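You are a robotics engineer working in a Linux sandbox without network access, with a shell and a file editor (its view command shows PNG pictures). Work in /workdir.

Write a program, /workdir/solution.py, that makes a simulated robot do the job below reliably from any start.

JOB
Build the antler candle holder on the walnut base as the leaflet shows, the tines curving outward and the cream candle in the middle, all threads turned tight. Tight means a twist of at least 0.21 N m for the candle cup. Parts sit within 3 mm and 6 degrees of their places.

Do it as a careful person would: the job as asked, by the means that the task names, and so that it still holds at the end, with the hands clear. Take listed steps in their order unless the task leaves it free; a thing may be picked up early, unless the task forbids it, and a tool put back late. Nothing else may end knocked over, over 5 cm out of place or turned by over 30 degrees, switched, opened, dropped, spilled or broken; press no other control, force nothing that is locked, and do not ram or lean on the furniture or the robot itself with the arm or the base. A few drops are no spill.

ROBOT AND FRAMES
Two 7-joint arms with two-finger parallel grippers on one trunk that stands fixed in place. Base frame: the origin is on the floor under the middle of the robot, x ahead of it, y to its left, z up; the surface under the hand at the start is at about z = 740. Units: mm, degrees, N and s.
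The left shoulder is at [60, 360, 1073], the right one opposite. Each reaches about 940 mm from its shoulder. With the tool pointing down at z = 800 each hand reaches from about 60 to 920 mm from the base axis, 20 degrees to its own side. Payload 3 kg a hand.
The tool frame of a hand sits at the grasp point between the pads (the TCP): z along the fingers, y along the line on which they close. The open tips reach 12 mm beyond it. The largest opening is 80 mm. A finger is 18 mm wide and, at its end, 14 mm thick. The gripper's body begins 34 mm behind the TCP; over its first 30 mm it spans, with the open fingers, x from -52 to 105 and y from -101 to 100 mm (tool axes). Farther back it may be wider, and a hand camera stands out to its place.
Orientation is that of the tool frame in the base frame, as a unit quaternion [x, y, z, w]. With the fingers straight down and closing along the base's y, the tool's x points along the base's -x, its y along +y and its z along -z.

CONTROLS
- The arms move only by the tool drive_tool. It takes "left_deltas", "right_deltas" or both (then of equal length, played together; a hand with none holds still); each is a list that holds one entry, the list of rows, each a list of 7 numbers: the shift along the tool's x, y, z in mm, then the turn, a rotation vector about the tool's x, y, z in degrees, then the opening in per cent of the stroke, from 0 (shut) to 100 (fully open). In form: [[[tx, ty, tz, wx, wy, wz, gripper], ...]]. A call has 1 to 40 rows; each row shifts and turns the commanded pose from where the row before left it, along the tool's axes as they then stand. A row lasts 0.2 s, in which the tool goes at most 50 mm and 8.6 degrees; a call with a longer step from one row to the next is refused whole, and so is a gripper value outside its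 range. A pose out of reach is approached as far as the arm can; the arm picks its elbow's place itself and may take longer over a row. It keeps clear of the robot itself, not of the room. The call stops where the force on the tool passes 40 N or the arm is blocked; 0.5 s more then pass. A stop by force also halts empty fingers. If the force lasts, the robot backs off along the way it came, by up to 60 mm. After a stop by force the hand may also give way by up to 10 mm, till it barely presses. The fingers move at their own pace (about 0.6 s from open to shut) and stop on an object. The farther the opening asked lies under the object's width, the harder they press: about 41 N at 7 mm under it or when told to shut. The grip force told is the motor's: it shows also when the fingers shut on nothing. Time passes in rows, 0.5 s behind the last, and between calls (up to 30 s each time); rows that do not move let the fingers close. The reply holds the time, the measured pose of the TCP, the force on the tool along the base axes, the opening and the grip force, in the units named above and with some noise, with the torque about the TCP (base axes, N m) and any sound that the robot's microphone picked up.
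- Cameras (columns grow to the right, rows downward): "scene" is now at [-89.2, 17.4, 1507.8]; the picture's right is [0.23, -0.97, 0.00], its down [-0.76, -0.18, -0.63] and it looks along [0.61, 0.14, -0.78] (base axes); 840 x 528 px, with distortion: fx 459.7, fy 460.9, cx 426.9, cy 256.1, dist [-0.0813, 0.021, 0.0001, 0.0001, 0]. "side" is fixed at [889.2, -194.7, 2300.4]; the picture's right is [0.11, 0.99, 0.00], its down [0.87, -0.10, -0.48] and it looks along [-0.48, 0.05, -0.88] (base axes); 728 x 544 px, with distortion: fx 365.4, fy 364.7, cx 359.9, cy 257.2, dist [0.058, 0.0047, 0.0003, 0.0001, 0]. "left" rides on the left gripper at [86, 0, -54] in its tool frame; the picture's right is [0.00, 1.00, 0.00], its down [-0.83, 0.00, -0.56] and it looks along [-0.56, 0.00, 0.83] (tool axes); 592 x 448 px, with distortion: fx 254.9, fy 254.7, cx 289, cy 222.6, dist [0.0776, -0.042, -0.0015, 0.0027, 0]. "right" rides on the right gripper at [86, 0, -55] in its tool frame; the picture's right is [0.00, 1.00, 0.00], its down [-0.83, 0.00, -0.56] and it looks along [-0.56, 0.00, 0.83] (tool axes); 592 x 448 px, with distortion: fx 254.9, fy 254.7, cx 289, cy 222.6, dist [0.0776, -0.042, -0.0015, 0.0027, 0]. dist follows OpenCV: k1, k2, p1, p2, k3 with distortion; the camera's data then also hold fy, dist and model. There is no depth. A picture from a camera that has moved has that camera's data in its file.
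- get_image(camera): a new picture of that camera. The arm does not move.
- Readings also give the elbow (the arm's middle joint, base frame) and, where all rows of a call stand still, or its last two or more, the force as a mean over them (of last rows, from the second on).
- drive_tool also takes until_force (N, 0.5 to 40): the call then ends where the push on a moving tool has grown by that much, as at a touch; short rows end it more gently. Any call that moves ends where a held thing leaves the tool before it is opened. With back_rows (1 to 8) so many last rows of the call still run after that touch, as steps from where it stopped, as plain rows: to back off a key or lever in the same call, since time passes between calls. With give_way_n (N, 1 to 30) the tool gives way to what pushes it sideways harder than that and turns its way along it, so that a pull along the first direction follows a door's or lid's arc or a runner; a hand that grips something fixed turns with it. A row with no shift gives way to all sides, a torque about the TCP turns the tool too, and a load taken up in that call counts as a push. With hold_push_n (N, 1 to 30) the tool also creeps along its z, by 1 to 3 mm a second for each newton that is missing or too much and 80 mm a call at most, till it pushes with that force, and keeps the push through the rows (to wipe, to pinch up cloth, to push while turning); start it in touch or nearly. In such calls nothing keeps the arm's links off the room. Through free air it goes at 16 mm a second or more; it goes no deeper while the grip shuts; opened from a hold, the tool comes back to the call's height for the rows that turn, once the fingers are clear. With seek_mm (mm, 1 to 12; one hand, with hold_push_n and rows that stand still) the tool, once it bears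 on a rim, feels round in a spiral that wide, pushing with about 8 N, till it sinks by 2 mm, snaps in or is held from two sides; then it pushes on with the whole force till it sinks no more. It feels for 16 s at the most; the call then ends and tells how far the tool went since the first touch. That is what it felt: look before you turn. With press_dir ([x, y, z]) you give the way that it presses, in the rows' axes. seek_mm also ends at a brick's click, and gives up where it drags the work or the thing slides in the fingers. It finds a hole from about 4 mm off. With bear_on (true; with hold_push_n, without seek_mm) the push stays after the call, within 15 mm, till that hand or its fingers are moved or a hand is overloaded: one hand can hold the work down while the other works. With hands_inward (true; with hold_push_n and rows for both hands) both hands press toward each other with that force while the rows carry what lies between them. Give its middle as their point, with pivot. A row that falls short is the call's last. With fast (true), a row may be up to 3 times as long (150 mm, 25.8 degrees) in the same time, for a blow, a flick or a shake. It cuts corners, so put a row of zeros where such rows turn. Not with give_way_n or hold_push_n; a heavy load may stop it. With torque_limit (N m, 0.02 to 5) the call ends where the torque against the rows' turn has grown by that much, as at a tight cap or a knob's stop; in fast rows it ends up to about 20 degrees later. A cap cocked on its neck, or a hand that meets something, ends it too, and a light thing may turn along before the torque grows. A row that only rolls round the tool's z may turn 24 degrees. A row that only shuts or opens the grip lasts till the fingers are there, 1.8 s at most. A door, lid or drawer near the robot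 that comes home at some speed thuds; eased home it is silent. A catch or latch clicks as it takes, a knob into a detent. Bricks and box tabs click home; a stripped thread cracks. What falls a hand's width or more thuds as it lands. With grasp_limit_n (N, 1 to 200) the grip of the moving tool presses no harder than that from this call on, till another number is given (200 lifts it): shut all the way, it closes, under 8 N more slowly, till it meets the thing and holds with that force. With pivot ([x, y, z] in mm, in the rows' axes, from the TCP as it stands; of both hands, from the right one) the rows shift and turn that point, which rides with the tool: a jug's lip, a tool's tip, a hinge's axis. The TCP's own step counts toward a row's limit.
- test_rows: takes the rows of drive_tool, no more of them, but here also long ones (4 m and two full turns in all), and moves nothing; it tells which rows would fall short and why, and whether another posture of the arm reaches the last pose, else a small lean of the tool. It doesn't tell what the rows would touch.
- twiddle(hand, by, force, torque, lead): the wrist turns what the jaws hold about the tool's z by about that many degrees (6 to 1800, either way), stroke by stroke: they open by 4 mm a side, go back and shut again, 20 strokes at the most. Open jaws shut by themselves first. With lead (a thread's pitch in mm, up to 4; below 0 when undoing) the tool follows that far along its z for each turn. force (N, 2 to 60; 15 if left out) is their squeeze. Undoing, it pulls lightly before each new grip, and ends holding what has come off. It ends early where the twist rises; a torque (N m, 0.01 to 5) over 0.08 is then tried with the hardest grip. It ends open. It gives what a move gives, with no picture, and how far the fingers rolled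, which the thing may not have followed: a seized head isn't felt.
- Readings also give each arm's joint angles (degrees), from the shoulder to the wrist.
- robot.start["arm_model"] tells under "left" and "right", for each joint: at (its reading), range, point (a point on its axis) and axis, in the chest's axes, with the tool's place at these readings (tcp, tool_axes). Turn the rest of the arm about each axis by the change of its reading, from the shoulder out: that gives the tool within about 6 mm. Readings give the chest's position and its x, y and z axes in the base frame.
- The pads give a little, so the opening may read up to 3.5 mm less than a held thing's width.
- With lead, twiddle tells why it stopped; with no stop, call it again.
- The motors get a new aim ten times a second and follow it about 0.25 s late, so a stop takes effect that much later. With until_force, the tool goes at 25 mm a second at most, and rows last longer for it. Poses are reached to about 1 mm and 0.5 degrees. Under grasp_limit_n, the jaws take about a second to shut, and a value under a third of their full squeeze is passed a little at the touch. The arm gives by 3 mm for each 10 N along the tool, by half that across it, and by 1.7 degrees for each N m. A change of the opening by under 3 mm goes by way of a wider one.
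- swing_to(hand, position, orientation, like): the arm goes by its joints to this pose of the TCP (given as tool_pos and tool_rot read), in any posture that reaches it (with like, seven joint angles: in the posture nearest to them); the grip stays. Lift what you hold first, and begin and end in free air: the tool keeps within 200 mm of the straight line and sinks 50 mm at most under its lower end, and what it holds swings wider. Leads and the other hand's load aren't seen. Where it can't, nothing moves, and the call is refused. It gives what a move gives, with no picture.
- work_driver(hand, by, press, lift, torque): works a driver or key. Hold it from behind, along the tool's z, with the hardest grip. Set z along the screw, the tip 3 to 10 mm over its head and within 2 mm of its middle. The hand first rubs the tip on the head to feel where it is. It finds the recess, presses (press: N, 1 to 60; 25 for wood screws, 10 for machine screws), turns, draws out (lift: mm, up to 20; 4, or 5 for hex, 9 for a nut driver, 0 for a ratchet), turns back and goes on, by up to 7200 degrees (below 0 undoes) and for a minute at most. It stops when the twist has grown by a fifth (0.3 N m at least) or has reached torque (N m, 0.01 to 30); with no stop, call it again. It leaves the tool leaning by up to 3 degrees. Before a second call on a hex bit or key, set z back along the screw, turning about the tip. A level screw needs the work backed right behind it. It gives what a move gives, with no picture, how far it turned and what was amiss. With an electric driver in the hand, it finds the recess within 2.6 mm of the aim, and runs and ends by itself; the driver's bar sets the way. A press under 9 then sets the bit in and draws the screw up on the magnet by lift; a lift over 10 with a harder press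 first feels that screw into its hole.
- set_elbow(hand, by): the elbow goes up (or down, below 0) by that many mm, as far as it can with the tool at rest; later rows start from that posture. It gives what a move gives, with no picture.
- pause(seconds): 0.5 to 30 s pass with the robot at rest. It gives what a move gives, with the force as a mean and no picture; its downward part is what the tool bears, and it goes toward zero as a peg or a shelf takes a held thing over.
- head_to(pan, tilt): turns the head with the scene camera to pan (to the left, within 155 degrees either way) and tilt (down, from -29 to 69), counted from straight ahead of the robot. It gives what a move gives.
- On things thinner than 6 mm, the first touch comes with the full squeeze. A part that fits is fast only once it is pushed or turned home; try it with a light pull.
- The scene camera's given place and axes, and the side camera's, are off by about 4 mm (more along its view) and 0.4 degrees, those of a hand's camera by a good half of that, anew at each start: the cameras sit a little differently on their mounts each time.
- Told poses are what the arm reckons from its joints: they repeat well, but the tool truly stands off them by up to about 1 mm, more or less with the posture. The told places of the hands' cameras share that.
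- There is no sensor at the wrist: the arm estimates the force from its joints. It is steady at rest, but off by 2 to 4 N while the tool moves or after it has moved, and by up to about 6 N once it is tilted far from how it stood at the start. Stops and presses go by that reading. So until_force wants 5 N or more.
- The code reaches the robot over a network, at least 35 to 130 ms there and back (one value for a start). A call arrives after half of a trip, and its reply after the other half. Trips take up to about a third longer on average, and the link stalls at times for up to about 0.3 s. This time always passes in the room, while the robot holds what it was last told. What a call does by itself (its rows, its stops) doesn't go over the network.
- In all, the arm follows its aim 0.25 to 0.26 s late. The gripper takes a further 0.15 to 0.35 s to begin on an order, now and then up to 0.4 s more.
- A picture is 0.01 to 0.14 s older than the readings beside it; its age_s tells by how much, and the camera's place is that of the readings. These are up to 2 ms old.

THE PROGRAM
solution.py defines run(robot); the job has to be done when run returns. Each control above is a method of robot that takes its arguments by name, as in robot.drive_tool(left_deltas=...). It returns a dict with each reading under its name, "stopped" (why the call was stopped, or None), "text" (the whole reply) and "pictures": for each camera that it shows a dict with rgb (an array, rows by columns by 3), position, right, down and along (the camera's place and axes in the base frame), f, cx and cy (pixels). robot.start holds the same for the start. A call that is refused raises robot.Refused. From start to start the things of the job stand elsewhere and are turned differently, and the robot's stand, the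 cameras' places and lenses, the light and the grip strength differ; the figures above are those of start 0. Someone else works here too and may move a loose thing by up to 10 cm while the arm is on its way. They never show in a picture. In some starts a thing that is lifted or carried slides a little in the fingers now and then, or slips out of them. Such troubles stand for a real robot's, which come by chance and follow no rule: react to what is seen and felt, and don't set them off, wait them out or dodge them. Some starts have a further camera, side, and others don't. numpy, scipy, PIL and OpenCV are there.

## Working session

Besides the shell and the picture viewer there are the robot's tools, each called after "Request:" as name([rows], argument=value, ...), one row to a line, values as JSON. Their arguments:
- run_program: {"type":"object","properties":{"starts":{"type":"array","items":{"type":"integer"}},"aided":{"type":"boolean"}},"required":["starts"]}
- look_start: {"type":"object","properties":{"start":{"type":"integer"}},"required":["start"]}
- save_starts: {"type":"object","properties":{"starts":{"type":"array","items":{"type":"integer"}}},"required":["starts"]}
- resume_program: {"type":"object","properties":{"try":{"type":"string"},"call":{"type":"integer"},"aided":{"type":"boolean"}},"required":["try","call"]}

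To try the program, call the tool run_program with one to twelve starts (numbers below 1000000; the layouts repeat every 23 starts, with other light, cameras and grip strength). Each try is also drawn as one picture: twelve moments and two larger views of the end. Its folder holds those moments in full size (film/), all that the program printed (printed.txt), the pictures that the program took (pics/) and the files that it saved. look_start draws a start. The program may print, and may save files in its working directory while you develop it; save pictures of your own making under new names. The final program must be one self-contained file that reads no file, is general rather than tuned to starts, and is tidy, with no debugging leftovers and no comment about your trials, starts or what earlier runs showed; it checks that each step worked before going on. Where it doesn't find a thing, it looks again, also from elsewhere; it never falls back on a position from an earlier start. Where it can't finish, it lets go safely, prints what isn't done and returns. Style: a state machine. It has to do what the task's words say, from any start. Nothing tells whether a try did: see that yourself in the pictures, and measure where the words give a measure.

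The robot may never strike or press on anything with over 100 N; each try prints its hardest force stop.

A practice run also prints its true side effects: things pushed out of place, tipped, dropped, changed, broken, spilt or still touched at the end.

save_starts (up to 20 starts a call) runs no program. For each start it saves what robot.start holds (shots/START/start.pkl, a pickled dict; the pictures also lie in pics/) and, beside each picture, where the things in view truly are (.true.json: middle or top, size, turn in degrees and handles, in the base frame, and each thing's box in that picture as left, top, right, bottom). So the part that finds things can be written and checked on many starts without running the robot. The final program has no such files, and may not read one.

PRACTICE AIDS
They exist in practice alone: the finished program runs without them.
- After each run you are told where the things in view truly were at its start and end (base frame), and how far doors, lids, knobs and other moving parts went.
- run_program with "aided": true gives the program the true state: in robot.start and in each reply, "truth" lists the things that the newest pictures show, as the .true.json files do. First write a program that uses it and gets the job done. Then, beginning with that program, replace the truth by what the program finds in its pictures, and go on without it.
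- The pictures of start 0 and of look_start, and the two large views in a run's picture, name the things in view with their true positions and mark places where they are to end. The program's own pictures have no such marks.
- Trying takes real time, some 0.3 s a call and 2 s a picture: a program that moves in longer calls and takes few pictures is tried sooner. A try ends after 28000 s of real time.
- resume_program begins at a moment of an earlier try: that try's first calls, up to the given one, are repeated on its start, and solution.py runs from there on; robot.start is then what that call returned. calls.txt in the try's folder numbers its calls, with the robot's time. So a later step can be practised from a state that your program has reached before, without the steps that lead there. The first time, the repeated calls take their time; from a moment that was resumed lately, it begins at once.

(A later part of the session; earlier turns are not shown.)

View /workdir/v/a.png

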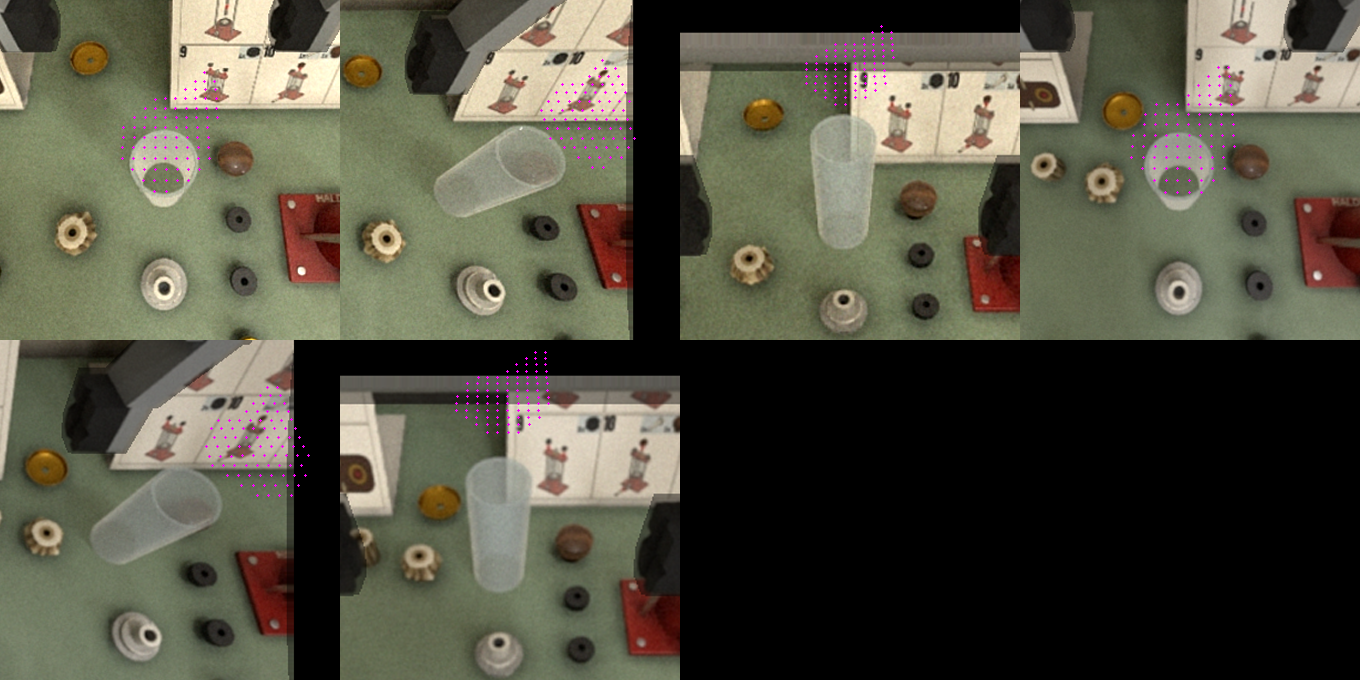

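```bash
cd /workdir; wc -l dev/src/*; cat dev/mk.sh; cat dev/cfg.json; ls dev; ls
```

```text
  117 dev/src/a_head.py
  120 dev/src/b_shapes.py
  290 dev/src/c_vision.py
  419 dev/src/d_arm.py
  198 dev/src/e_world.py
  312 dev/src/f_plan.py
  561 dev/src/g_job.py
 2017 total
#!/bin/bash
cd /workdir; cat dev/src/*.py > solution.py
if [ $# -gt 0 ]; then cat dev/tap.py >> solution.py; for f in "$@"; do cat dev/t_$f.py >> solution.py; done; fi
python -c "import ast;ast.parse(open('solution.py').read())" && wc -l solution.py
{"most":8,"real":3600}
ba.py
cfg.json
chk.py
chk2.py
core.py
core0.py
e1.py
e2.py
e3.py
e4.py
e5.py
e6.py
ed.py
geo.py
hard.py
hard2.py
lg.sh
m1.py
m10.py
m2.py
m3.py
m4.py
m5.py
m6.py
m7.py
m8.py
m9.py
mk.sh
mont.py
n1.py
n10.py
n11.py
n12.py
n2.py
n3.py
n4.py
n5.py
n6.py
n7.py
n8.py
n9.py
p1.py
p10.py
p11.py
p12.py
p2.py
p3.py
p4.py
p5.py
p6.py
p7.py
p8.py
p9.py
replay.py
src
t_far.py
t_full.py
t_survey.py
t_swing.py
tap.py
tr.py
why.py
xlib.py
dev
pics
runs
shots
solution.py
start0
v
```

```bash
cd /workdir; cat dev/src/a_head.py dev/src/b_shapes.py dev/src/c_vision.py
```

```text
"""Builds the antler candle holder on the walnut base, in the leaflet's order.

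The left arm assembles. The right arm brings parts that are out of the left arm's reach and
hands it the tines, which lie flat and have to be stood up. Everything is found with the two
hand cameras by fitting simple models of the parts to the pictures. The state machine is the
class Job at the end of the file.

Units are mm, degrees and N. A pose is a 4 x 4 matrix.
"""
import enum
import functools
import itertools
from dataclasses import dataclass

import cv2
import numpy as np
from numpy.linalg import inv, norm
from scipy import ndimage
from scipy.optimize import least_squares
from scipy.spatial import ConvexHull, cKDTree
from scipy.spatial.transform import Rotation

# ----------------------------------------------------------------------------- geometry

X, Y, Z = np.eye(3)
TABLE = 740.0


def shift(offset):
    pose = np.eye(4)
    pose[:3, 3] = offset
    return pose


def turn(vector):
    """The pose that turns about a vector by as many degrees as the vector is long."""
    pose = np.eye(4)
    pose[:3, :3] = cv2.Rodrigues(np.radians(np.asarray(vector, float)))[0]
    return pose


def turn_of(pose):
    return Rotation.from_matrix(pose[:3, :3]).as_rotvec(degrees=True)


def unit(vector):
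    return vector / np.sqrt((vector * vector).sum(-1, keepdims=True) + 1e-18)


def angle(a, b):
    return np.degrees(np.arctan2(norm(np.cross(a, b)), np.dot(a, b)))


def heading(vector):
    return np.degrees(np.arctan2(vector[1], vector[0]))


def wrap(degrees):
    return (degrees + 180) % 360 - 180


def tip_over(a, b):
    """The shortest turn that takes direction a to direction b."""
    axis = np.cross(a, b)
    return turn(angle(a, b) * (unit(axis) if norm(axis) > 1e-9 else X))


def about(point, turning):
    """The same turn, made about a point."""
    return shift(point) @ turning @ shift(-np.asarray(point))


def apply(pose, points):
    return np.asarray(points) @ pose[:3, :3].T + pose[:3, 3]


def origin(pose):
    return pose[:3, 3].copy()


def ring(radius, z, count=24):
    a = np.linspace(0, 2 * np.pi, count, endpoint=False)
    return np.c_[radius * np.cos(a), radius * np.sin(a), np.full(count, float(z))]


def lathe(*profile):
    """Corners of a convex round body from its (radius, height) pairs."""
    return np.vstack([ring(radius, z) for radius, z in profile])


def board(length, width, *profile):
    """Corners of a rounded board; the profile is that of its corners, widest first."""
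    half = np.array([length, width, 0]) / 2 - profile[0][0] * (X + Y)
    return np.vstack([lathe(*profile) + half * (a, b, 0) for a in (-1, 1) for b in (-1, 1)])


def box(xs, ys, zs):
    return np.array(list(itertools.product(xs, ys, zs)), float)


def grid(xs, ys, z):
    """Points of a level grid, as an array of rows by columns by 3."""
    return np.stack([*np.meshgrid(xs, ys, indexing="ij"), np.full((len(xs), len(ys)), z)], -1)


def skin(corners, spacing=4.0):
    """Points spread over the surface of a convex body."""
    points = []
    for a, b, c in corners[ConvexHull(corners).simplices]:
        steps = np.linspace(0, 1, int(max(norm(b - a), norm(c - a)) / spacing * 1.5) + 2)
        u, v = (g.reshape(-1, 1) for g in np.meshgrid(steps, steps))
        points.append((a + u * (b - a) + v * (c - a))[(u + v).ravel() < 1.001])
    points = np.vstack(points)
    return points[np.unique(np.round(points / spacing), axis=0, return_index=True)[1]]


DOWN = turn(180 * Y)


# ----------------------------------------------------------------------------- the parts

class Kind:
    """The shape of a kind of part, with z along its axis as it is mounted.

    pieces are convex bodies as (colour, corners). marks are circles that face up and are darker
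    inside, as (centre, radius). heart is a point well inside, width what the jaws read on it.
    """

    def __init__(self, name, pieces, heart, marks=(), width=0.0, spacing=4.0):
        self.name, self.pieces, self.marks, self.width = name, pieces, marks, width
        self.heart = np.array(heart, float)
        self.colour = pieces[0][0]
        self.corners = np.vstack([corners for _, corners in pieces])
        self.cloud = np.vstack([skin(corners, spacing) for _, corners in pieces])
        self.faces = [ConvexHull(corners).equations for _, corners in pieces]
        self.height = self.corners[:, 2].max()
        self.radius = norm(self.corners - self.heart, axis=1).max()


STUDS = np.array([(-100, 0, 87), (100, 0, 87), (0, 0, 113.0)])
HOLES = box((-50, 50), (-27, 27), (40,))
PEG_LENGTH = 18.0
# Along the tine from its shoulder to its tip: outward, up, radius.
TINE_LINE = np.array([(0, 0, 9.0), (0.6, 12, 8.8), (2.2, 24, 8.1), (5.4, 36, 7.3), (10.1, 47, 6.3),
                      (16.6, 57, 5.0), (24.2, 66, 3.4), (30.9, 73.4, 1.6)])


def tine_section(height):
    """The pose of the tine's cross-section at a height over its shoulder, and its radius."""
    out, up, radius = TINE_LINE.T
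    slope = np.interp(height, up, np.r_[0, np.gradient(out, up)[1:]])
    centre = np.interp(height, up, out) * X + height * Z
    thickness = np.interp(height, up, radius) if height >= 0 else 4.8
    return shift(centre) @ turn(np.degrees(np.arctan(slope)) * Y), thickness


def tine_pieces():
    rings = [apply(pose, ring(r, 0, 16)) for pose, r in map(tine_section, TINE_LINE[:, 1])]
    body = [("bone", np.vstack(pair)) for pair in zip(rings, rings[1:])]
    return body + [("bone", lathe((3.9, -PEG_LENGTH), (4.8, 1 - PEG_LENGTH), (4.8, 0)))]


def candle(name, colour):
    return Kind(name, [(colour, lathe((10, 0), (10.8, 1), (10.8, 67), (7.5, 73), (2, 77)))],
                heart=45 * Z, width=21.3)


BASE = Kind("base",
            [("wood", board(291, 95.8, (31.5, 7), (31.5, 35), (30, 38.5), (29.4, 2.1), (26.5, 40), (24.5, 0)))]
            + [("brass", lathe((3.9, 40), (3.9, top - 1), (3, top)) + x * X) for x, _, top in STUDS],
            heart=(20, 0, 38), marks=[(hole, 5.1) for hole in HOLES])
RACK = Kind("rack", [("wood", board(216, 116, (3, 0), (3, 26)))], heart=24 * Z)
CROWN = Kind("crown", [("bone", lathe((16.5, 0), (23, 13), (16.5, 26)))], heart=15 * Z,
             marks=[(26.3 * Z, 4.4), (26.3 * Z, 9.6)], width=45)
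SLEEVE = Kind("sleeve", [("bone", lathe((15, 0), (15, 34)))], heart=20 * Z,
              marks=[(34.3 * Z, 4.4), (34.3 * Z, 9.2)], width=29.7)
PAN = Kind("pan", [("brass", lathe((21, 0), (24.5, 3), (28, 11)))], heart=(12, 0, 5),
           marks=[(2 * Z, 4.2)], width=54.5)
CUP = Kind("cup", [("brass", lathe((14, 11), (14, 30))), ("brass", lathe((15, 30), (15, 32))),
                   ("brass", lathe((9.5, 0), (9.5, 11)))],
           heart=21 * Z, marks=[(32 * Z, 11.8)], width=29)
TINE = Kind("tine", tine_pieces(), heart=(2.9, 0, 24))
RED, CREAM = candle("red candle", "red"), candle("cream candle", "cream")


@dataclass(eq=False)
class Thing:
    """A part at a pose. What is below the height sunk, along its own axis, is in a hole."""

    kind: Kind
    pose: np.ndarray
    sunk: float = -np.inf

    @property
    def heart(self):
        return apply(self.pose, self.kind.heart)

    @property
    def axis(self):
        return self.pose[:3, 2]

    @property
    def cloud(self):
        return apply(self.pose, self.kind.cloud)

    @property
    def pieces(self):
        return [apply(self.pose, corners) for _, corners in self.kind.pieces]

    def moved(self, motion):
        return Thing(self.kind, motion @ self.pose, self.sunk)

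    def pieces_before(self, point, eye):
        """The pieces that can come between the eye and what lies round a point."""
        own_point, own_eye = apply(inv(self.pose), [point, eye])
        for corners, faces in zip(self.pieces, self.kind.faces):
            facing = faces[np.argmax(faces @ np.r_[own_point, 1]), :3]
            if corners[:, 2].min() > point[2] or facing @ (own_eye - own_point) < 0:
                yield corners

    def overlap(self, other):
        """The share of this thing that coincides with the other."""
        if norm(self.heart - other.heart) > 200:
            return 0.0
        return np.mean(cKDTree(other.cloud).query(self.cloud[::3])[0] < 5)


def laid(kind, tilt, yaws, floor=TABLE, sunk=-np.inf):
    """A part resting on a floor with its heart over the origin, at each of several yaws."""
    things = [Thing(kind, turn(yaw * Z) @ tilt, sunk) for yaw in yaws]
    return [t.moved(shift(np.r_[-t.heart[:2], floor - apply(t.pose, kind.corners)[:, 2].min()]))
            for t in things]


def tine_lying(roll):
    """How a tine lies on the table, rolled by some degrees from lying on its back."""
    return turn((93.9 + 14.1 * np.cos(np.radians(roll))) * X) @ turn((90 + roll) * Z)


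# ----------------------------------------------------------------------------- pictures

CAMERA_MOUNT = np.array([[0, -0.8267, -0.5627, 85.65], [1, 0, 0, 0],
                         [0, -0.5627, 0.8267, -54.7], [0, 0, 0, 1]])
FINGER = [np.vstack([box((-9, 9), (0, 14.2), (-7, 8.4)), box((-4, 4), (0, 14.2), (12,))]),
          np.vstack([box((-9, 9), (8, 15.5), (-7,)), box((-9, 9), (17, 26.5), (-23,))]),
          box((-10, 10), (12, 26.5), (-34, -23))]
PALM = box((-18, 18), (-100, 100), (-40, -35))
# Edges of a finger that its camera sees: two ends and the way to the brighter side.
FINGER_EDGES = [((9, 9.2, -5), (9, 9.2, 1), Y), ((9, 9.2, 1), (9, 9.2, 6.5), Y),
                ((9, 14.2, -5), (9, 14.2, 6.5), -Y),
                ((9, 1, 8.9), (9, 7.5, 8.9), Z), ((-9, 1.5, -5.7), (-9, 7, -5.7), -Z)]
# Ranges of log(R/G) and log(B/G), counted from the colour of the table.
COLOURS = {"table": ((-0.2, 0.07), (-0.25, 0.1)), "bone": ((0.1, 0.32), (-0.48, 0.13)),
           "cream": ((0.1, 0.26), (-0.2, 0.1)), "wood": ((0.24, 0.6), (-0.42, 0.12)),
           "brass": ((0.12, 2.0), (-4, -0.45)), "red": ((0.6, 4), (-0.42, 0.5))}
EDGE_WEIGHTS = np.array([3.0, 1.0, 0.7])


class View:
    """A picture without lens distortion, with its camera's pose (x right, y down, z ahead)."""

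    def __init__(self, picture):
        self.pose = np.eye(4)
        self.pose[:3] = np.stack([picture[k] for k in ("right", "down", "along", "position")], 1)
        self.lens = np.array([[picture["f"], 0, picture["cx"]],
                              [0, picture.get("fy", picture["f"]), picture["cy"]], [0, 0, 1.0]])
        rgb = np.asarray(picture["rgb"], np.float32)
        maps = cv2.initUndistortRectifyMap(self.lens, np.array(picture.get("dist", [0.0] * 5)),
                                           None, self.lens, rgb.shape[1::-1], cv2.CV_32FC1)
        self.rgb = cv2.remap(rgb, *maps, cv2.INTER_CUBIC, borderMode=cv2.BORDER_REPLICATE)
        self.open = cv2.remap(np.ones(rgb.shape[:2], np.uint8), *maps, cv2.INTER_NEAREST)
        red, green, blue = np.log(cv2.GaussianBlur(self.rgb, (0, 0), 0.7).clip(0) + 4).T
        self.tone = np.ascontiguousarray(np.array([red - green, blue - green, green]).T)
        self.colours = {}
        self.tool = self.opening = None

    def project(self, points):
        seen = apply(inv(self.pose), points)
        return (seen / np.maximum(seen[..., 2:], 1.0)) @ self.lens[:2].T

    @staticmethod
    def read(image, pixels):
        """The image's values at any array of pixels; nought outside it."""
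        flat = np.clip(pixels, -99, 9999).reshape(-1, 2).astype(np.float32)
        rows = np.pad(flat, ((0, 512 - len(flat) % 512), (0, 0))).reshape(-1, 512, 2)
        values = cv2.remap(image, rows, None, cv2.INTER_LINEAR).reshape(-1, *image.shape[2:])
        return values[:len(flat)].reshape(pixels.shape[:-1] + image.shape[2:])

    def colour(self, name):
        """How well each pixel matches a colour, from 0 to 1."""
        if name not in self.colours:
            (a0, a1), (b0, b1) = COLOURS[name]
            a, b = self.tone[..., 0], self.tone[..., 1]
            inside = np.minimum.reduce([a - a0, a1 - a, (b - b0) / 2, (b1 - b) / 2])
            self.colours[name] = np.clip(0.5 + inside / 0.06, 0, 1)
        return self.colours[name]

    def bare_table(self):
        """The mask of the open table, without the patches that are seen through hollow things."""
        untinted = cv2.GaussianBlur(self.tone[..., 0] + self.tone[..., 1] / 2, (0, 0), 1.0) < 0.095
        labels, _ = ndimage.label((self.colour("table") * self.open > 0.6) & untinted)
        return ((labels > 0) & (np.bincount(labels.ravel())[labels] > 1800)).astype(np.uint8)

    def shows_table(self, points):
        return self.read(self.bare_table, self.project(points)) > 0

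    def open_past(self, pieces):
        """The mask of the pixels that these convex bodies do not cover."""
        covered = np.zeros_like(self.open)
        for corners in pieces:
            hull = cv2.convexHull(np.clip(self.project(corners), -9999, 9999).astype(np.float32))
            cv2.fillConvexPoly(covered, np.round(hull).astype(np.int32), 1)
        return self.open & ~cv2.dilate(covered, np.ones((5, 5), np.uint8))

    def open_to(self, point, things):
        """The mask of the pixels not covered by those things that are nearer than a point."""
        eye = origin(self.pose)
        return self.open_past([piece for thing in things
                               if norm(thing.heart - point) < 200 + thing.kind.radius
                               for piece in thing.pieces_before(point, eye)])


def hand_pieces(opening):
    return [PALM] + [(piece + opening / 2 * Y) * (1, side, 1) for piece in FINGER for side in (1, -1)]


def mount_error(views, opening):
    """How far a hand's camera sits off its nominal mount, judged by where it sees the fingers."""
    view, light = views[0], np.mean([v.rgb.mean(2) for v in views], 0)
    light = cv2.GaussianBlur(np.sqrt(light.clip(0)), (0, 0), 0.7)
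    points, brighter = [], []
    for (a, b, way), side in itertools.product(FINGER_EDGES, (1, -1)):
        points.extend((np.linspace(a, b, 6) + opening / 2 * Y) * (1, side, 1))
        brighter.extend([way * (1, side, 1)] * 6)
    tool = view.pose @ inv(CAMERA_MOUNT)
    best = np.zeros(3)
    for step, count, across in ((0.8, 12, 0.9), (0.25, 6, 0.5), (0.06, 6, 0.5)):
        tries = best + box(*[step * np.arange(-count, count + 1)] * 3)
        bright, dark = (view.read(light, view.project(apply(
            tool, np.add(points, np.multiply(brighter, s)) - tries[:, None]))) for s in (across, -across))
        best = tries[np.argmax((bright - dark).mean(1))]
    return best


# ----------------------------------------------------------------------------- fitting

def outline(thing, view, step=2.5):
    """Points on a thing's silhouette: yields (colour, points, outward normals in the picture)."""
    hulls = []
    for (colour, _), corners in zip(thing.kind.pieces, thing.pieces):
        pixels = view.project(corners)
        order = cv2.convexHull(pixels.astype(np.float32), returnPoints=False).ravel()
        order = np.r_[order, order[0]]
        sides = np.diff(pixels[order], axis=0)
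        normals = unit(sides)[:, ::-1] * (1, -1)
        hulls.append((colour, corners[order], np.r_[0, np.cumsum(norm(sides, axis=1))], normals,
                      np.sum(normals * pixels[order[1:]], 1)))
    for colour, corners, way, normals, _ in hulls:
        count = int(np.clip(way[-1] / step, 4, 150))
        at = np.interp((np.arange(count) + 0.5) / count * way[-1], way, np.arange(len(way)))
        side = np.minimum(at.astype(int), len(normals) - 1)
        points = corners[side] + (at - side)[:, None] * (corners[side + 1] - corners[side])
        beyond = view.project(points) + 0.7 * normals[side]
        free = np.all([(beyond @ n.T > d).any(1) for c, _, _, n, d in hulls if c == colour], 0)
        free &= (points - origin(thing.pose)) @ thing.axis > thing.sunk
        yield colour, points[free], normals[side][free]


def mark_lines(thing, view):
    """Points on the marks that face the camera, in the form that outline gives."""
    for centre, radius in thing.kind.marks:
        if unit(origin(view.pose) - apply(thing.pose, centre)) @ thing.axis > 0.25:
            points = apply(thing.pose, ring(radius, 0) + centre)
            pixels = view.project(points)
            along = unit(np.roll(pixels, -1, 0) - np.roll(pixels, 1, 0))
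            yield "mark", points, along[:, ::-1] * (-1, 1)


def find_edges(thing, view, mask, reach):
    """For each visible point of the model's lines, how far off the edge is in the picture.

    Returns the points, their normals, the offsets in pixels, how clear each edge is (0 to 1) and
    which of the points are on marks.
    """
    steps = np.arange(-reach - 2, reach + 2.01, 0.5)
    at = steps[4:-4]
    found = []
    for colour, points, normals in itertools.chain(outline(thing, view), mark_lines(thing, view)):
        line = view.project(points)[:, None] + steps[:, None] * normals[:, None]
        seen = view.read(mask, line[:, abs(steps) <= 1.5]).all(1)
        line = line[seen]
        tone = view.read(view.tone, line)
        change = tone[:, 6:-2] - tone[:, 2:-6]
        if colour == "mark":
            light = np.exp(tone[..., 2] + tone[..., 0])
            strength = 2 * (light[:, 6:-2] - light[:, 2:-6]).clip(0) / light.mean(1, keepdims=True)
        else:
            match = view.read(view.colour(colour), line)
            strength = (norm(change * EDGE_WEIGHTS, axis=2) * (0.2 + 0.8 * match[:, :-8])
                        * (1 - 0.75 * match[:, 8:]))
        peak = np.argmax(strength * (1 - 0.4 * (at / reach) ** 2), 1)
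        top = strength[np.arange(len(peak)), peak]
        crest = (strength - 0.6 * top[:, None]).clip(0) * (abs(at - at[peak, None]) < 1.6) + 1e-9
        found.append((points[seen], normals[seen], crest @ at / crest.sum(1), np.minimum(top / 0.3, 1),
                      np.full(len(top), colour == "mark")))
    return [np.concatenate(column) for column in zip(*found)]


def fit(thing, views, leeway, others=(), frame=None, reach=5.0, slack=1.5):
    """Moves a thing till its lines lie on the edges in the views; returns the share that do.

    leeway is how far it may plausibly be off along and about the axes of frame (the base's axes
    at its heart if left out). Views after the first may each be off by slack pixels or so.
    """
    frame = shift(thing.heart) if frame is None else frame
    rest = inv(frame) @ thing.pose
    masks = [view.open_to(thing.heart, [o for o in others if o is not thing]) for view in views]
    stiffness = 1 / np.maximum(np.r_[leeway, 0, 0, [slack] * (2 * len(views) - 2)], 1e-3) ** 2
    moved = np.zeros(len(stiffness))
    for span in (reach, reach, max(3.0, reach // 2), 3.0, 2.0, 2.0, 2.0):
        system, pull = np.diag(stiffness), -stiffness * moved
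        agreed, marks = [], []
        centre = origin(frame) + frame[:3, :3] @ moved[:3]
        for i, (view, mask) in enumerate(zip(views, masks)):
            slip = slice(6 + 2 * i, 8 + 2 * i)
            view.lens[:2, 2] += moved[slip]
            points, normals, offsets, clear, on_mark = find_edges(thing, view, mask, span)
            view.lens[:2, 2] -= moved[slip]
            pixels = view.project(points)
            slope = np.stack([np.sum((view.project(points + 0.1 * axis) - pixels) * normals, 1)
                              for axis in frame[:3, :3].T], 1) * 10
            rows = np.zeros((len(points), len(moved)))
            rows[:, :3], rows[:, slip] = slope, normals
            rows[:, 3:6] = np.radians(np.cross((points - centre) @ frame[:3, :3], slope))
            weight = clear / (1 + (offsets / (0.4 * span)) ** 2) ** 2
            system += rows.T * weight @ rows
            pull += rows.T @ (weight * offsets)
            agreed.extend((abs(offsets) < np.maximum(1.0, 0.7 * norm(slope, axis=1))) * clear)
            marks.extend(on_mark)
        moved += np.linalg.solve(system, pull)
        thing.pose = frame @ shift(moved[:3]) @ turn(moved[3:6]) @ rest
    share = sum(agreed) / max(len(agreed), 20)
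    return min(share, np.mean(agreed, where=marks) + 0.2) if sum(marks) >= 20 else share


def best_fit(guesses, *arguments, doubt=0.0, **options):
    """Fits several guesses of a thing, the likeliest first; returns the best (agreement, thing).

    Any but the first has to agree better by doubt.
    """
    return max(((fit(thing, *arguments, **options) - 0.02 * rank - doubt * (rank > 0), thing)
                for rank, thing in enumerate(guesses)), key=lambda pair: pair[0])


def likeness(thing, views, masks, offsets=np.zeros((1, 3))):
    """For each offset, how well the colours bear out a thing's silhouette and how much is in view."""
    total = count = shown = 0
    for view, mask in zip(views, masks):
        lines = [line[1:] for line in outline(thing, view, 4.0) if line[0] == thing.kind.colour]
        points, normals = (np.concatenate(column) for column in zip(*lines))
        slide = view.project(thing.heart + offsets) - view.project(thing.heart)
        pixels = view.project(points) + slide[:, None]
        scale = view.lens[0, 0] / apply(inv(view.pose), thing.heart)[2]
        margin = normals * max(2.0, 2.5 * scale, 0.05 * (thing.kind.radius - 30) * scale)
        inner, outer = pixels - margin, pixels + 1.4 * margin
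        own, table = view.colour(thing.kind.colour), view.colour("table")
        seen = view.read(mask, inner) * view.read(mask, outer)
        score = view.read(own, inner) * (1 - 0.8 * view.read(own, outer)) - view.read(table, inner)
        total, count, shown = total + (seen * score).sum(1), count + seen.sum(1), max(shown, len(points))
    return total / np.maximum(count, 0.5 * shown + 1), count / (shown + 1)


def locate(thing, views, leeway, others, radius=9.0):
    """Finds a thing again near where it was; returns the confidence, from 0 to 1."""
    masks = [view.open_to(thing.heart, others) for view in views]
    steps = np.arange(-radius, radius + 0.1, 1.5)
    offsets = box(steps, steps, (0,))
    scores, _ = likeness(thing, views, masks, offsets)
    thing.pose = shift(offsets[np.argmax(scores - 0.01 * norm(offsets, axis=1))]) @ thing.pose
    return (fit(thing, views, leeway, others) + likeness(thing, views, masks)[0][0]) / 2


def best_views(point, views, others, count=4):
    """The nearest views in which a point is not hidden."""
    showing = (view for view in sorted(views, key=lambda v: norm(origin(v.pose) - point))
               if view.read(view.open, view.project(point))
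               and view.read(view.open_to(point, others), view.project(point)))
    return list(itertools.islice(showing, count))


def search(rests, views, places, allowed, others, leeway):
    """Looks for a part in any of its resting poses at the allowed places of a grid.

    Returns (confidence, thing) for each likely spot, the best first.
    """
    kind = rests[0].kind
    hearts = places * (1, 1, 0) + rests[0].heart[2] * Z
    seen, own, table = np.sum([[view.read(view.open * share, pixels) for share in
                                (np.float32(1), view.colour(kind.colour), view.colour("table"))]
                               for view in views for pixels in [view.project(hearts)]], 0)
    seeds = allowed & (own > 0.4 * seen) & (table < 0.25 * seen)
    if kind.colour == "wood":
        seeds = (ndimage.uniform_filter(seeds * 1.0, 33) > 0.4) & ndimage.minimum_filter(table < 0.4 * seen, 27)
    labels, count = ndimage.label(ndimage.uniform_filter(seeds * 1.0, 3) > 0.7)
    found = []
    for label in range(1, count + 1):
        spots = hearts[labels == label]
        centre = spots[np.argmin(norm(spots - spots.mean(0), axis=1))]
        near = best_views(centre, views, others)
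        if len(spots) < 3 or not near:
            continue
        masks = [view.open_to(centre, others) for view in near]
        offsets = spots - centre
        if len(spots) > 400:
            offsets = np.unique(np.round(offsets / 6), axis=0) * 6
        guesses = []
        for rest in rests:
            thing = rest.moved(shift(centre * (1, 1, 0)))
            scores, _ = likeness(thing, near[:3], masks, offsets)
            guesses.append((scores.max(), thing.moved(shift(offsets[scores.argmax()]))))
        guesses.sort(key=lambda guess: -guess[0])
        for score, thing in guesses[:8 if kind is TINE else 2]:
            if score > max(0.2, 0.6 * guesses[0][0]):
                edges = fit(thing, near, leeway, others)
                found.append(((edges + likeness(thing, near, masks)[0][0]) / 2, thing))
    return sorted(found, key=lambda find: -find[0])
```

```bash
cd /workdir; cat dev/src/d_arm.py
```

```text
# ----------------------------------------------------------------------------- the arms

OPEN = 80.0
UPPER_ARM, FOREARM, FOREARM_KINK = 326.6, 392.8, 12.1
WRIST_BACK, WRIST_ASIDE = 207.0, 88.0
LONGEST_STRETCH, ELBOW_ROOM = 715.0, 190.0
LIMB_RADII = np.array([48, 50, 50, 52, 55, 60, 50, 70])
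# Boxes round the hand in the tool frame. A finger's are counted from its pad.
BODY_BOXES = np.array([[(-21, -88, -70), (21, 88, -34)], [(-16, -100, -70), (16, 100, -41)],
                       [(-32, -102, -105), (32, 102, -70)], [(-52, -18, -82), (-21, 18, -46)],
                       [(70, -14, -83), (95, 14, -46)], [(95, -14, -83), (109, 14, -60)],
                       [(21, -8, -95), (70, 8, -62)], [(0, -75, -150), (75, 75, -105)],
                       [(-45, -45, -160), (45, 45, -105)]], float)
FINGER_BOXES = np.array([[(-9, 0, -7), (9, 14, 8.5)], [(-4, 0, 8.5), (4, 14, 12)],
                         [(-9, 8, -15), (9, 21, -7)], [(-10, 12, -34), (10, 26.5, -15)]], float)


class Setback(Exception):
    """A step did not go as planned."""


def hand_boxes(opening):
    finger = FINGER_BOXES + opening / 2 * Y
    return np.vstack([finger, np.sort(finger * (1, -1, 1), 1), BODY_BOXES])


@functools.cache
def hand_corners(opening):
    return np.vstack([box(*corners.T) for corners in hand_boxes(opening)])


def gap_to(boxes, pose, points, most=20.0):
    """The distance from boxes that ride on a pose to the nearest of the points, up to most."""
    own = apply(inv(pose), points)
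    own = own[own[:, 2] < boxes[:, 1, 2].max() + most]
    own = own[((own > boxes[:, 0].min(0) - most) & (own < boxes[:, 1].max(0) + most)).all(1)]
    for low, high in boxes:
        near = own[own[:, 2] < high[2] + most]
        most = norm(near - near.clip(low, high), axis=1).min(initial=most)
    return most


@functools.cache
def hand_cloud(opening):
    return np.vstack([skin(box(*corners.T), 8.0) for corners in hand_boxes(opening)])


BALL = unit(skin(box(*[(-1, 1)] * 3), 0.5))


def table_tone(views):
    """The colour of the table: the greenest one that is common in these views."""
    places = grid(np.arange(300, 800, 8.0), np.arange(-300, 500, 8.0), TABLE)
    tones = np.vstack([view.read(view.tone, pixels)[view.read(view.open, pixels) > 0, :2]
                       for view in views for pixels in [view.project(places)]])
    tone = np.median(tones[tones[:, 0] <= np.percentile(tones[:, 0], 30)], 0)
    for _ in range(5):
        tone = np.median(tones[norm(tones - tone, axis=1) < 0.08], 0)
    return tone


def drive(rows, **options):
    """Plays rows, given for each arm, together; returns why the robot stopped early, if it did."""
    length = max(map(len, rows.values()))
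    rows = {arm: own + [arm.row()] * (length - len(own)) for arm, own in rows.items()}
    for first in range(0, length, 40):
        deltas = {arm.name + "_deltas": [own[first:first + 40]] for arm, own in rows.items()}
        reading = next(iter(rows)).robot.drive_tool(**deltas, **options)
        for arm in rows:
            arm.reading = reading
        if reading["stopped"]:
            return reading["stopped"]
    return None


def go_together(paths):
    """Takes each arm through its list of poses in free air."""
    stopped = drive({arm: arm.rows_through(path) for arm, path in paths.items()})
    arrived = [arm.note_arrival(path[-1]) for arm, path in paths.items()]
    for arm in paths:
        arm.check_hold()
    if stopped or not all(arrived):
        raise Setback(stopped or "an arm fell short of its goal")


class Arm:
    """One arm with its gripper and its camera."""

    def __init__(self, robot, name):
        self.robot, self.name, self.reading = robot, name, robot.start
        self.model = model = robot.start["arm_model"][name]
        self.chest = shift(robot.start["chest position"])
        self.shoulder = apply(self.chest, model["point"][1])
        self.roll_sign = np.sign(np.dot(model["axis"][6], model["tool_axes"][2]))
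        self.roll_range = np.sort(self.roll_sign * np.array(model["range"][6]))
        self.aim = self.pose
        self.way_out = None
        self.opening = OPEN
        self.held = None
        self.held_width = 0.0
        self.camera_offsets = []
        self.mount, self.table_tone = CAMERA_MOUNT, np.zeros(2)

    @property
    def pose(self):
        pose = shift(self.reading[self.name + "_tool_pos"])
        pose[:3, :3] = Rotation.from_quat(self.reading[self.name + "_tool_rot"]).as_matrix()
        return pose

    @property
    def width(self):
        return self.reading[self.name + "_gripper_width"]

    @property
    def joints(self):
        return np.array(self.reading[self.name + "_joint angles"])

    @property
    def roll(self):
        return self.roll_sign * self.joints[6]

    @property
    def load(self):
        """The held part in the base frame; held has it in the tool frame."""
        return self.held.moved(self.pose)

    def forward(self, joints):
        """The tool's pose and the places of the elbow and the wrist at some joint angles."""
        model, motion, places = self.model, self.chest, []
        for change, point, axis in zip(joints - model["at"], model["point"], np.array(model["axis"])):
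            places.append(apply(motion, point))
            motion = motion @ about(point, turn(change * axis))
        tool = shift(model["tcp"])
        tool[:3, :3] = np.transpose(model["tool_axes"])
        return motion @ tool, places[3], places[4]

    def joints_for(self, pose, elbow_limit, from_here=False):
        """Joint angles for a pose: near the present ones, or with the elbow up and right of a limit."""
        _, bend, roll, limbs = self.posture(pose)
        low, high = np.transpose(self.model["range"])
        pan = heading(limbs[4] - self.shoulder) * self.model["axis"][0][2]
        seed = self.joints if from_here else [pan, 30, 0, 100, 0, bend, self.roll_sign * roll]

        def misses(joints):
            tool, elbow, wrist = self.forward(joints)
            unwanted = joints - seed if from_here else np.r_[
                joints[2], wrist - limbs[4], 10 * max(0, elbow[1] - elbow_limit),
                10 * (joints - joints.clip(low + 12, high - 12))]
            return np.r_[((tool - pose)[:3] * (200, 200, 200, 1)).ravel(), 0.01 * unwanted]

        return least_squares(misses, seed, ftol=1e-4).x

    def posture(self, pose):
        """Estimates the arm's stretch, its wrist's bend and roll, and the centres of LIMB_RADII."""
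        axis, ahead = pose[:3, 2], unit(origin(pose) - self.shoulder)
        leftward = unit(np.cross(Z, ahead))
        upward, inward = np.cross(axis, leftward), -np.sign(self.shoulder[1])
        knuckle = origin(pose) - WRIST_BACK * axis
        for _ in range(3):
            rise = ahead @ upward
            aside = ahead + (np.hypot(rise, 0.38) - rise) * upward + 0.11 * inward * leftward
            aside = unit(aside - (aside @ axis) * axis)
            wrist = knuckle - WRIST_ASIDE * aside
            stretch, out = norm(wrist - self.shoulder), unit(wrist - self.shoulder)
            cosine = (stretch ** 2 + FOREARM ** 2 - UPPER_ARM ** 2) / (2 * stretch * FOREARM)
            dip = np.arccos(min(cosine, 1)) + np.radians(FOREARM_KINK)
            ahead = np.cos(dip) * out - np.sin(dip) * unit(Z - out[2] * out)
        roll, middle = -heading(-aside @ pose[:3, :3]), self.roll_range.mean()
        plate = wrist + 75 * inward * np.cross(aside, axis)
        limbs = np.array([knuckle + 40 * axis, knuckle, knuckle - 38 * axis, (wrist + knuckle) / 2,
                          wrist, plate, plate - 100 * ahead, wrist - 220 * ahead])
        return stretch, heading((ahead @ axis, ahead @ aside)), middle + wrap(roll - middle), limbs

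    def strain(self, pose):
        """How awkward a pose is for the arm: nought if easy, infinite if out of reach."""
        stretch, bend, roll, _ = self.posture(pose)
        spare_roll = min(roll - self.roll_range[0], self.roll_range[1] - roll)
        if not (220 < stretch < LONGEST_STRETCH and 0 < bend < 150 and spare_roll > 18):
            return np.inf
        return 0.15 * max(0, stretch - 665) + 0.02 * max(0, 32 - bend) ** 2 + 0.15 * max(0, 45 - spare_roll)

    def between(self, start, goal, step=45.0, step_angle=8.3):
        """Poses that ease from one to the other, rolling the way round that the wrist allows."""
        way = origin(goal) - origin(start)
        swing = tip_over(start[:3, 2], goal[:3, 2])
        change = self.posture(goal)[2] - self.posture(start)[2]
        roll = change + wrap(turn_of(inv(swing @ start) @ goal)[2] - change)
        rows = max(norm(way) / step, np.hypot(roll, norm(turn_of(swing))) / step_angle)
        count = int(np.ceil(rows)) + (3 if rows > 0.1 else 1)
        from_end = np.minimum(np.arange(count), np.arange(count)[::-1]) + 0.5
        pace = np.sin(np.minimum(from_end / 3, 1) * np.pi / 2) ** 2
        return [shift(s * way) @ about(origin(start), turn(s * turn_of(swing))) @ start @ turn(s * roll * Z)
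                for s in np.cumsum(pace) / pace.sum()]

    def row(self, step=np.eye(4)):
        return [float(v) for v in (*origin(step), *turn_of(step), 100 * self.opening / OPEN)]

    def rows_through(self, path):
        poses = [self.aim]
        for goal in path:
            poses += self.between(poses[-1], goal)
        return [self.row(inv(a) @ b) for a, b in zip(poses, poses[1:])]

    def note_arrival(self, goal):
        """Keeps track of the commanded pose; tells whether the tool got to the goal."""
        miss = inv(goal) @ self.pose
        off = max(norm(origin(miss)), 1.5 * norm(turn_of(miss)))
        share = 1.0 if off > 1.8 else 0.3
        self.aim = goal @ shift(share * origin(miss)) @ turn(share * turn_of(miss))
        self.way_out = None
        return off < 6

    def check_hold(self):
        if self.held and self.width < 2.5:
            name, self.held = self.held.kind.name, None
            raise Setback(f"the {name} slipped out of the fingers")

    def go(self, *path):
        go_together({self: path})

    def swing(self, goal, joints, splits=2):
        """Goes to a pose by the joints, ending in a given posture. A way that is refused is halved."""
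        try:
            self.reading = self.robot.swing_to(
                hand=self.name, position=origin(goal).tolist(), like=joints.tolist(),
                orientation=Rotation.from_matrix(goal[:3, :3]).as_quat().tolist())
        except self.robot.Refused:
            if not splits:
                return self.go(goal)
            halfway = (self.joints + joints) / 2
            self.swing(self.forward(halfway)[0], halfway, splits - 1)
            return self.swing(goal, joints, splits - 1)
        arrived = self.note_arrival(goal)
        self.check_hold()
        if self.reading["stopped"] or not arrived:
            raise Setback(self.reading["stopped"] or "an arm fell short of its goal")

    def settle(self, goal):
        """Goes to a pose and then takes out what is left of the error."""
        self.go(goal)
        miss = origin(goal) - origin(self.pose)
        if norm(miss[:2]) > 0.45:
            self.go(shift(0.6 * miss) @ self.aim)

    def feel(self, way, force=7.0, pace=4.0):
        """Moves slowly along a vector till it meets something; returns how far it fell short."""
        if self.way_out is None:
            self.way_out = origin(self.aim)
        count = int(np.ceil(norm(way) / pace))
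        step = shift(way @ self.aim[:3, :3] / count)
        touched = drive({self: [self.row(step)] * count}, until_force=force)
        gone = (origin(self.pose) - origin(self.aim)) @ unit(way)
        self.aim = shift(gone * unit(way) if touched else way) @ self.aim
        self.check_hold()
        return norm(way) - gone

    def press(self, force):
        """Pushes along the tool with a force, which stays on after it."""
        drive({self: [self.row()] * 3}, hold_push_n=force)
        self.aim = self.pose

    def roll_by(self, degrees, lead=0.0, pace=24.0, **options):
        """Rolls about the tool's axis, going along it by lead for each full turn."""
        count = int(np.ceil(abs(degrees) / pace))
        step = shift(lead * degrees / 360 / count * Z) @ turn(0.9999 * degrees / count * Z)
        stopped = drive({self: [self.row(step)] * count}, **options)
        self.aim = self.pose
        return stopped

    def tighten(self, torque):
        """Grips hard, bears down, turns on slowly and lets go; tells whether the twist got this high."""
        opening = self.opening
        self.jaws(0.0, grasp_limit_n=200)
        self.press(6.0)
        stopped = self.roll_by(16, pace=1.0, torque_limit=torque)
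        self.jaws(opening)
        return "torque" in (stopped or "")

    def jaws(self, opening, **options):
        self.opening = opening
        drive({self: [self.row()]}, **options)

    def grip(self, thing, width):
        """Shuts the jaws on a thing of some width and checks that they stopped on it."""
        wide = self.opening
        self.jaws(0.0, grasp_limit_n=200)
        if not 0.7 * width - 2 < self.width < wide - 2:
            self.jaws(wide)
            raise Setback(f"the jaws did not shut on the {thing.kind.name}")
        self.held, self.held_width = Thing(thing.kind, inv(self.pose) @ thing.pose), width

    def let_go(self, opening):
        self.held = None
        self.jaws(opening)

    def snapshot(self):
        """A picture of the hand's camera, with the pose of the tool that it was taken at."""
        view = View(self.robot.get_image(camera=self.name)["pictures"][self.name])
        tool = view.pose @ inv(CAMERA_MOUNT)
        self.camera_offsets.append(origin(tool) - origin(self.pose))
        view.tool = shift(-np.median(self.camera_offsets, 0)) @ tool
        view.opening = self.width
        return view

    def calibrate(self, snapshots):
        """Learns where the camera sits and how it sees the table from snapshots with open jaws."""
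        self.mount = shift(mount_error(snapshots, OPEN)) @ CAMERA_MOUNT
        self.table_tone = table_tone(snapshots)

    def develop(self, view):
        """Applies the calibration to a snapshot and masks the fingers."""
        view.pose = view.tool @ self.mount
        view.tone[..., :2] -= self.table_tone
        pieces = hand_pieces(view.opening)
        if self.held:
            pieces = [np.maximum(piece, (2, -np.inf, -np.inf)) for piece in pieces]
        view.open = view.open_past([apply(view.tool, piece) for piece in pieces])
        return view

    def look(self):
        return self.develop(self.snapshot())


class Obstacles:
    """What one arm has to keep clear of: points, the table and the walls at its left and back."""

    def __init__(self, arm, points, back, side):
        self.arm, self.points, self.walls = arm, points, np.array([back, side])
        self.tree = cKDTree(points, balanced_tree=False)
        self.elbow_limit = side - ELBOW_ROOM

    def gap(self, pose, opening, carrying=False):
        """The room left round the hand and forearm at a pose, up to 20 mm."""
        corners = apply(pose, hand_corners(round(opening)))
        if (corners[:, 2].min() < TABLE + 0.9 or corners[-8 * len(BODY_BOXES):, 2].min() < TABLE + 3
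                or (corners[:, :2] > self.walls).any()):
            return 0.0
        limbs = self.arm.posture(pose)[3]
        limb_room = np.minimum((self.walls - limbs[:, :2]).min(1),
                               self.tree.query(limbs, distance_upper_bound=95)[0])
        gap = min((self.walls - corners[:, :2]).min(), (limb_room - LIMB_RADII).min(), 20.0)
        if gap <= 0:
            return 0.0
        boxes = hand_boxes(opening)
        if carrying and self.arm.held:
            cloud = self.arm.held.cloud
            boxes = np.vstack([boxes, [[cloud.min(0), cloud.max(0)]]])
            corners = np.vstack([corners, apply(pose, cloud)])
        near = self.points
        for axis in (2, 1, 0):
            low, high = corners[:, axis].min() - gap, corners[:, axis].max() + gap
            near = near[(near[:, axis] > low) & (near[:, axis] < high)]
        return gap_to(boxes, pose, near, gap)

    def cost(self, stations):
        """The cost of passing through stations, each a pose and an opening; infinite if it can't."""
        strain, gap = 0.0, 12.0
        for pose, opening in stations:
            strain = max(strain, self.arm.strain(pose))
            if strain == np.inf or (gap := min(gap, self.gap(pose, opening))) < 1.5:
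                return np.inf
        return strain + 0.12 * (12 - gap) ** 2

    def straight_is_free(self, start, goal, room):
        poses = self.arm.between(start, goal, 25.0, 12.0)[1:-1]
        return all(self.gap(pose, self.arm.opening, True) >= room for pose in poses)

    def swing_is_free(self, start, goal):
        """Whether the arm can go from some joint angles straight to others."""
        arm = self.arm
        if (abs(goal - np.transpose(arm.model["range"])).min() < 4
                or (goal != goal.clip(*np.transpose(arm.model["range"]))).any()):
            return False
        way = [arm.forward(joints) for joints in np.linspace(start, goal, int(norm(goal - start) / 6) + 4)]
        widest = max(self.elbow_limit + 25, way[0][1][1] + 1)
        lowest = min(way[0][0][2, 3], way[-1][0][2, 3]) - 40
        return all(elbow[1] < widest and tool[2, 3] > lowest and self.gap(tool, arm.opening, True) >= 16
                   for tool, elbow, _ in way)

    def route(self, goal):
        """The lowest free way to a goal: straight out to one pose, by the joints to another, straight in.

        Returns the two poses and the joint angles at the second, or None if only a straight way is free.
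        """
        arm, start = self.arm, self.arm.aim
        backs = [0 * X, -70 * Y, -80 * X, -120 * Y, -110 * X - 70 * Y, -170 * X, -200 * X - 110 * Y]

        def doors(pose, height):
            room = min(12.0, self.gap(pose, arm.opening, True) - 1)
            tries = (shift(back + max(0, height - pose[2, 3]) * Z) @ pose for back in backs)
            free = (door for door in tries if self.gap(door, arm.opening, True) >= 18
                    and arm.posture(door)[0] < LONGEST_STRETCH and self.straight_is_free(pose, door, room))
            return [(door, arm.joints_for(door, self.elbow_limit, pose is start)) for door in itertools.islice(free, 4)]

        level, pairs = max(start[2, 3], goal[2, 3]), []
        for height in (TABLE, *(level + np.array([-60, 0, 30, 60, 100, 140, 190, 250]))):
            for (out, first), (into, last) in itertools.product(doors(start, height), doors(goal, height)):
                if self.swing_is_free(first, last):
                    return out, into, last
                pairs.append((out, into))
        for out, into in pairs:
            if self.straight_is_free(out, into, 18):
                return out, into, None
        raise Setback(f"the {arm.name} arm has no free way")


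def cheapest(options, extra, patience=80):
    """Of (cost, option) pairs, one that costs little with extra(option) added, and that cost."""
    best, least = None, np.inf
    for cost, option in sorted(options, key=lambda pair: pair[0]):
        patience -= best is not None
        if cost + 1 >= least or (patience < 0 and cost + 6 >= least):
            break
        total = cost + extra(option)
        if total < least:
            best, least = option, total
    return best, least
```

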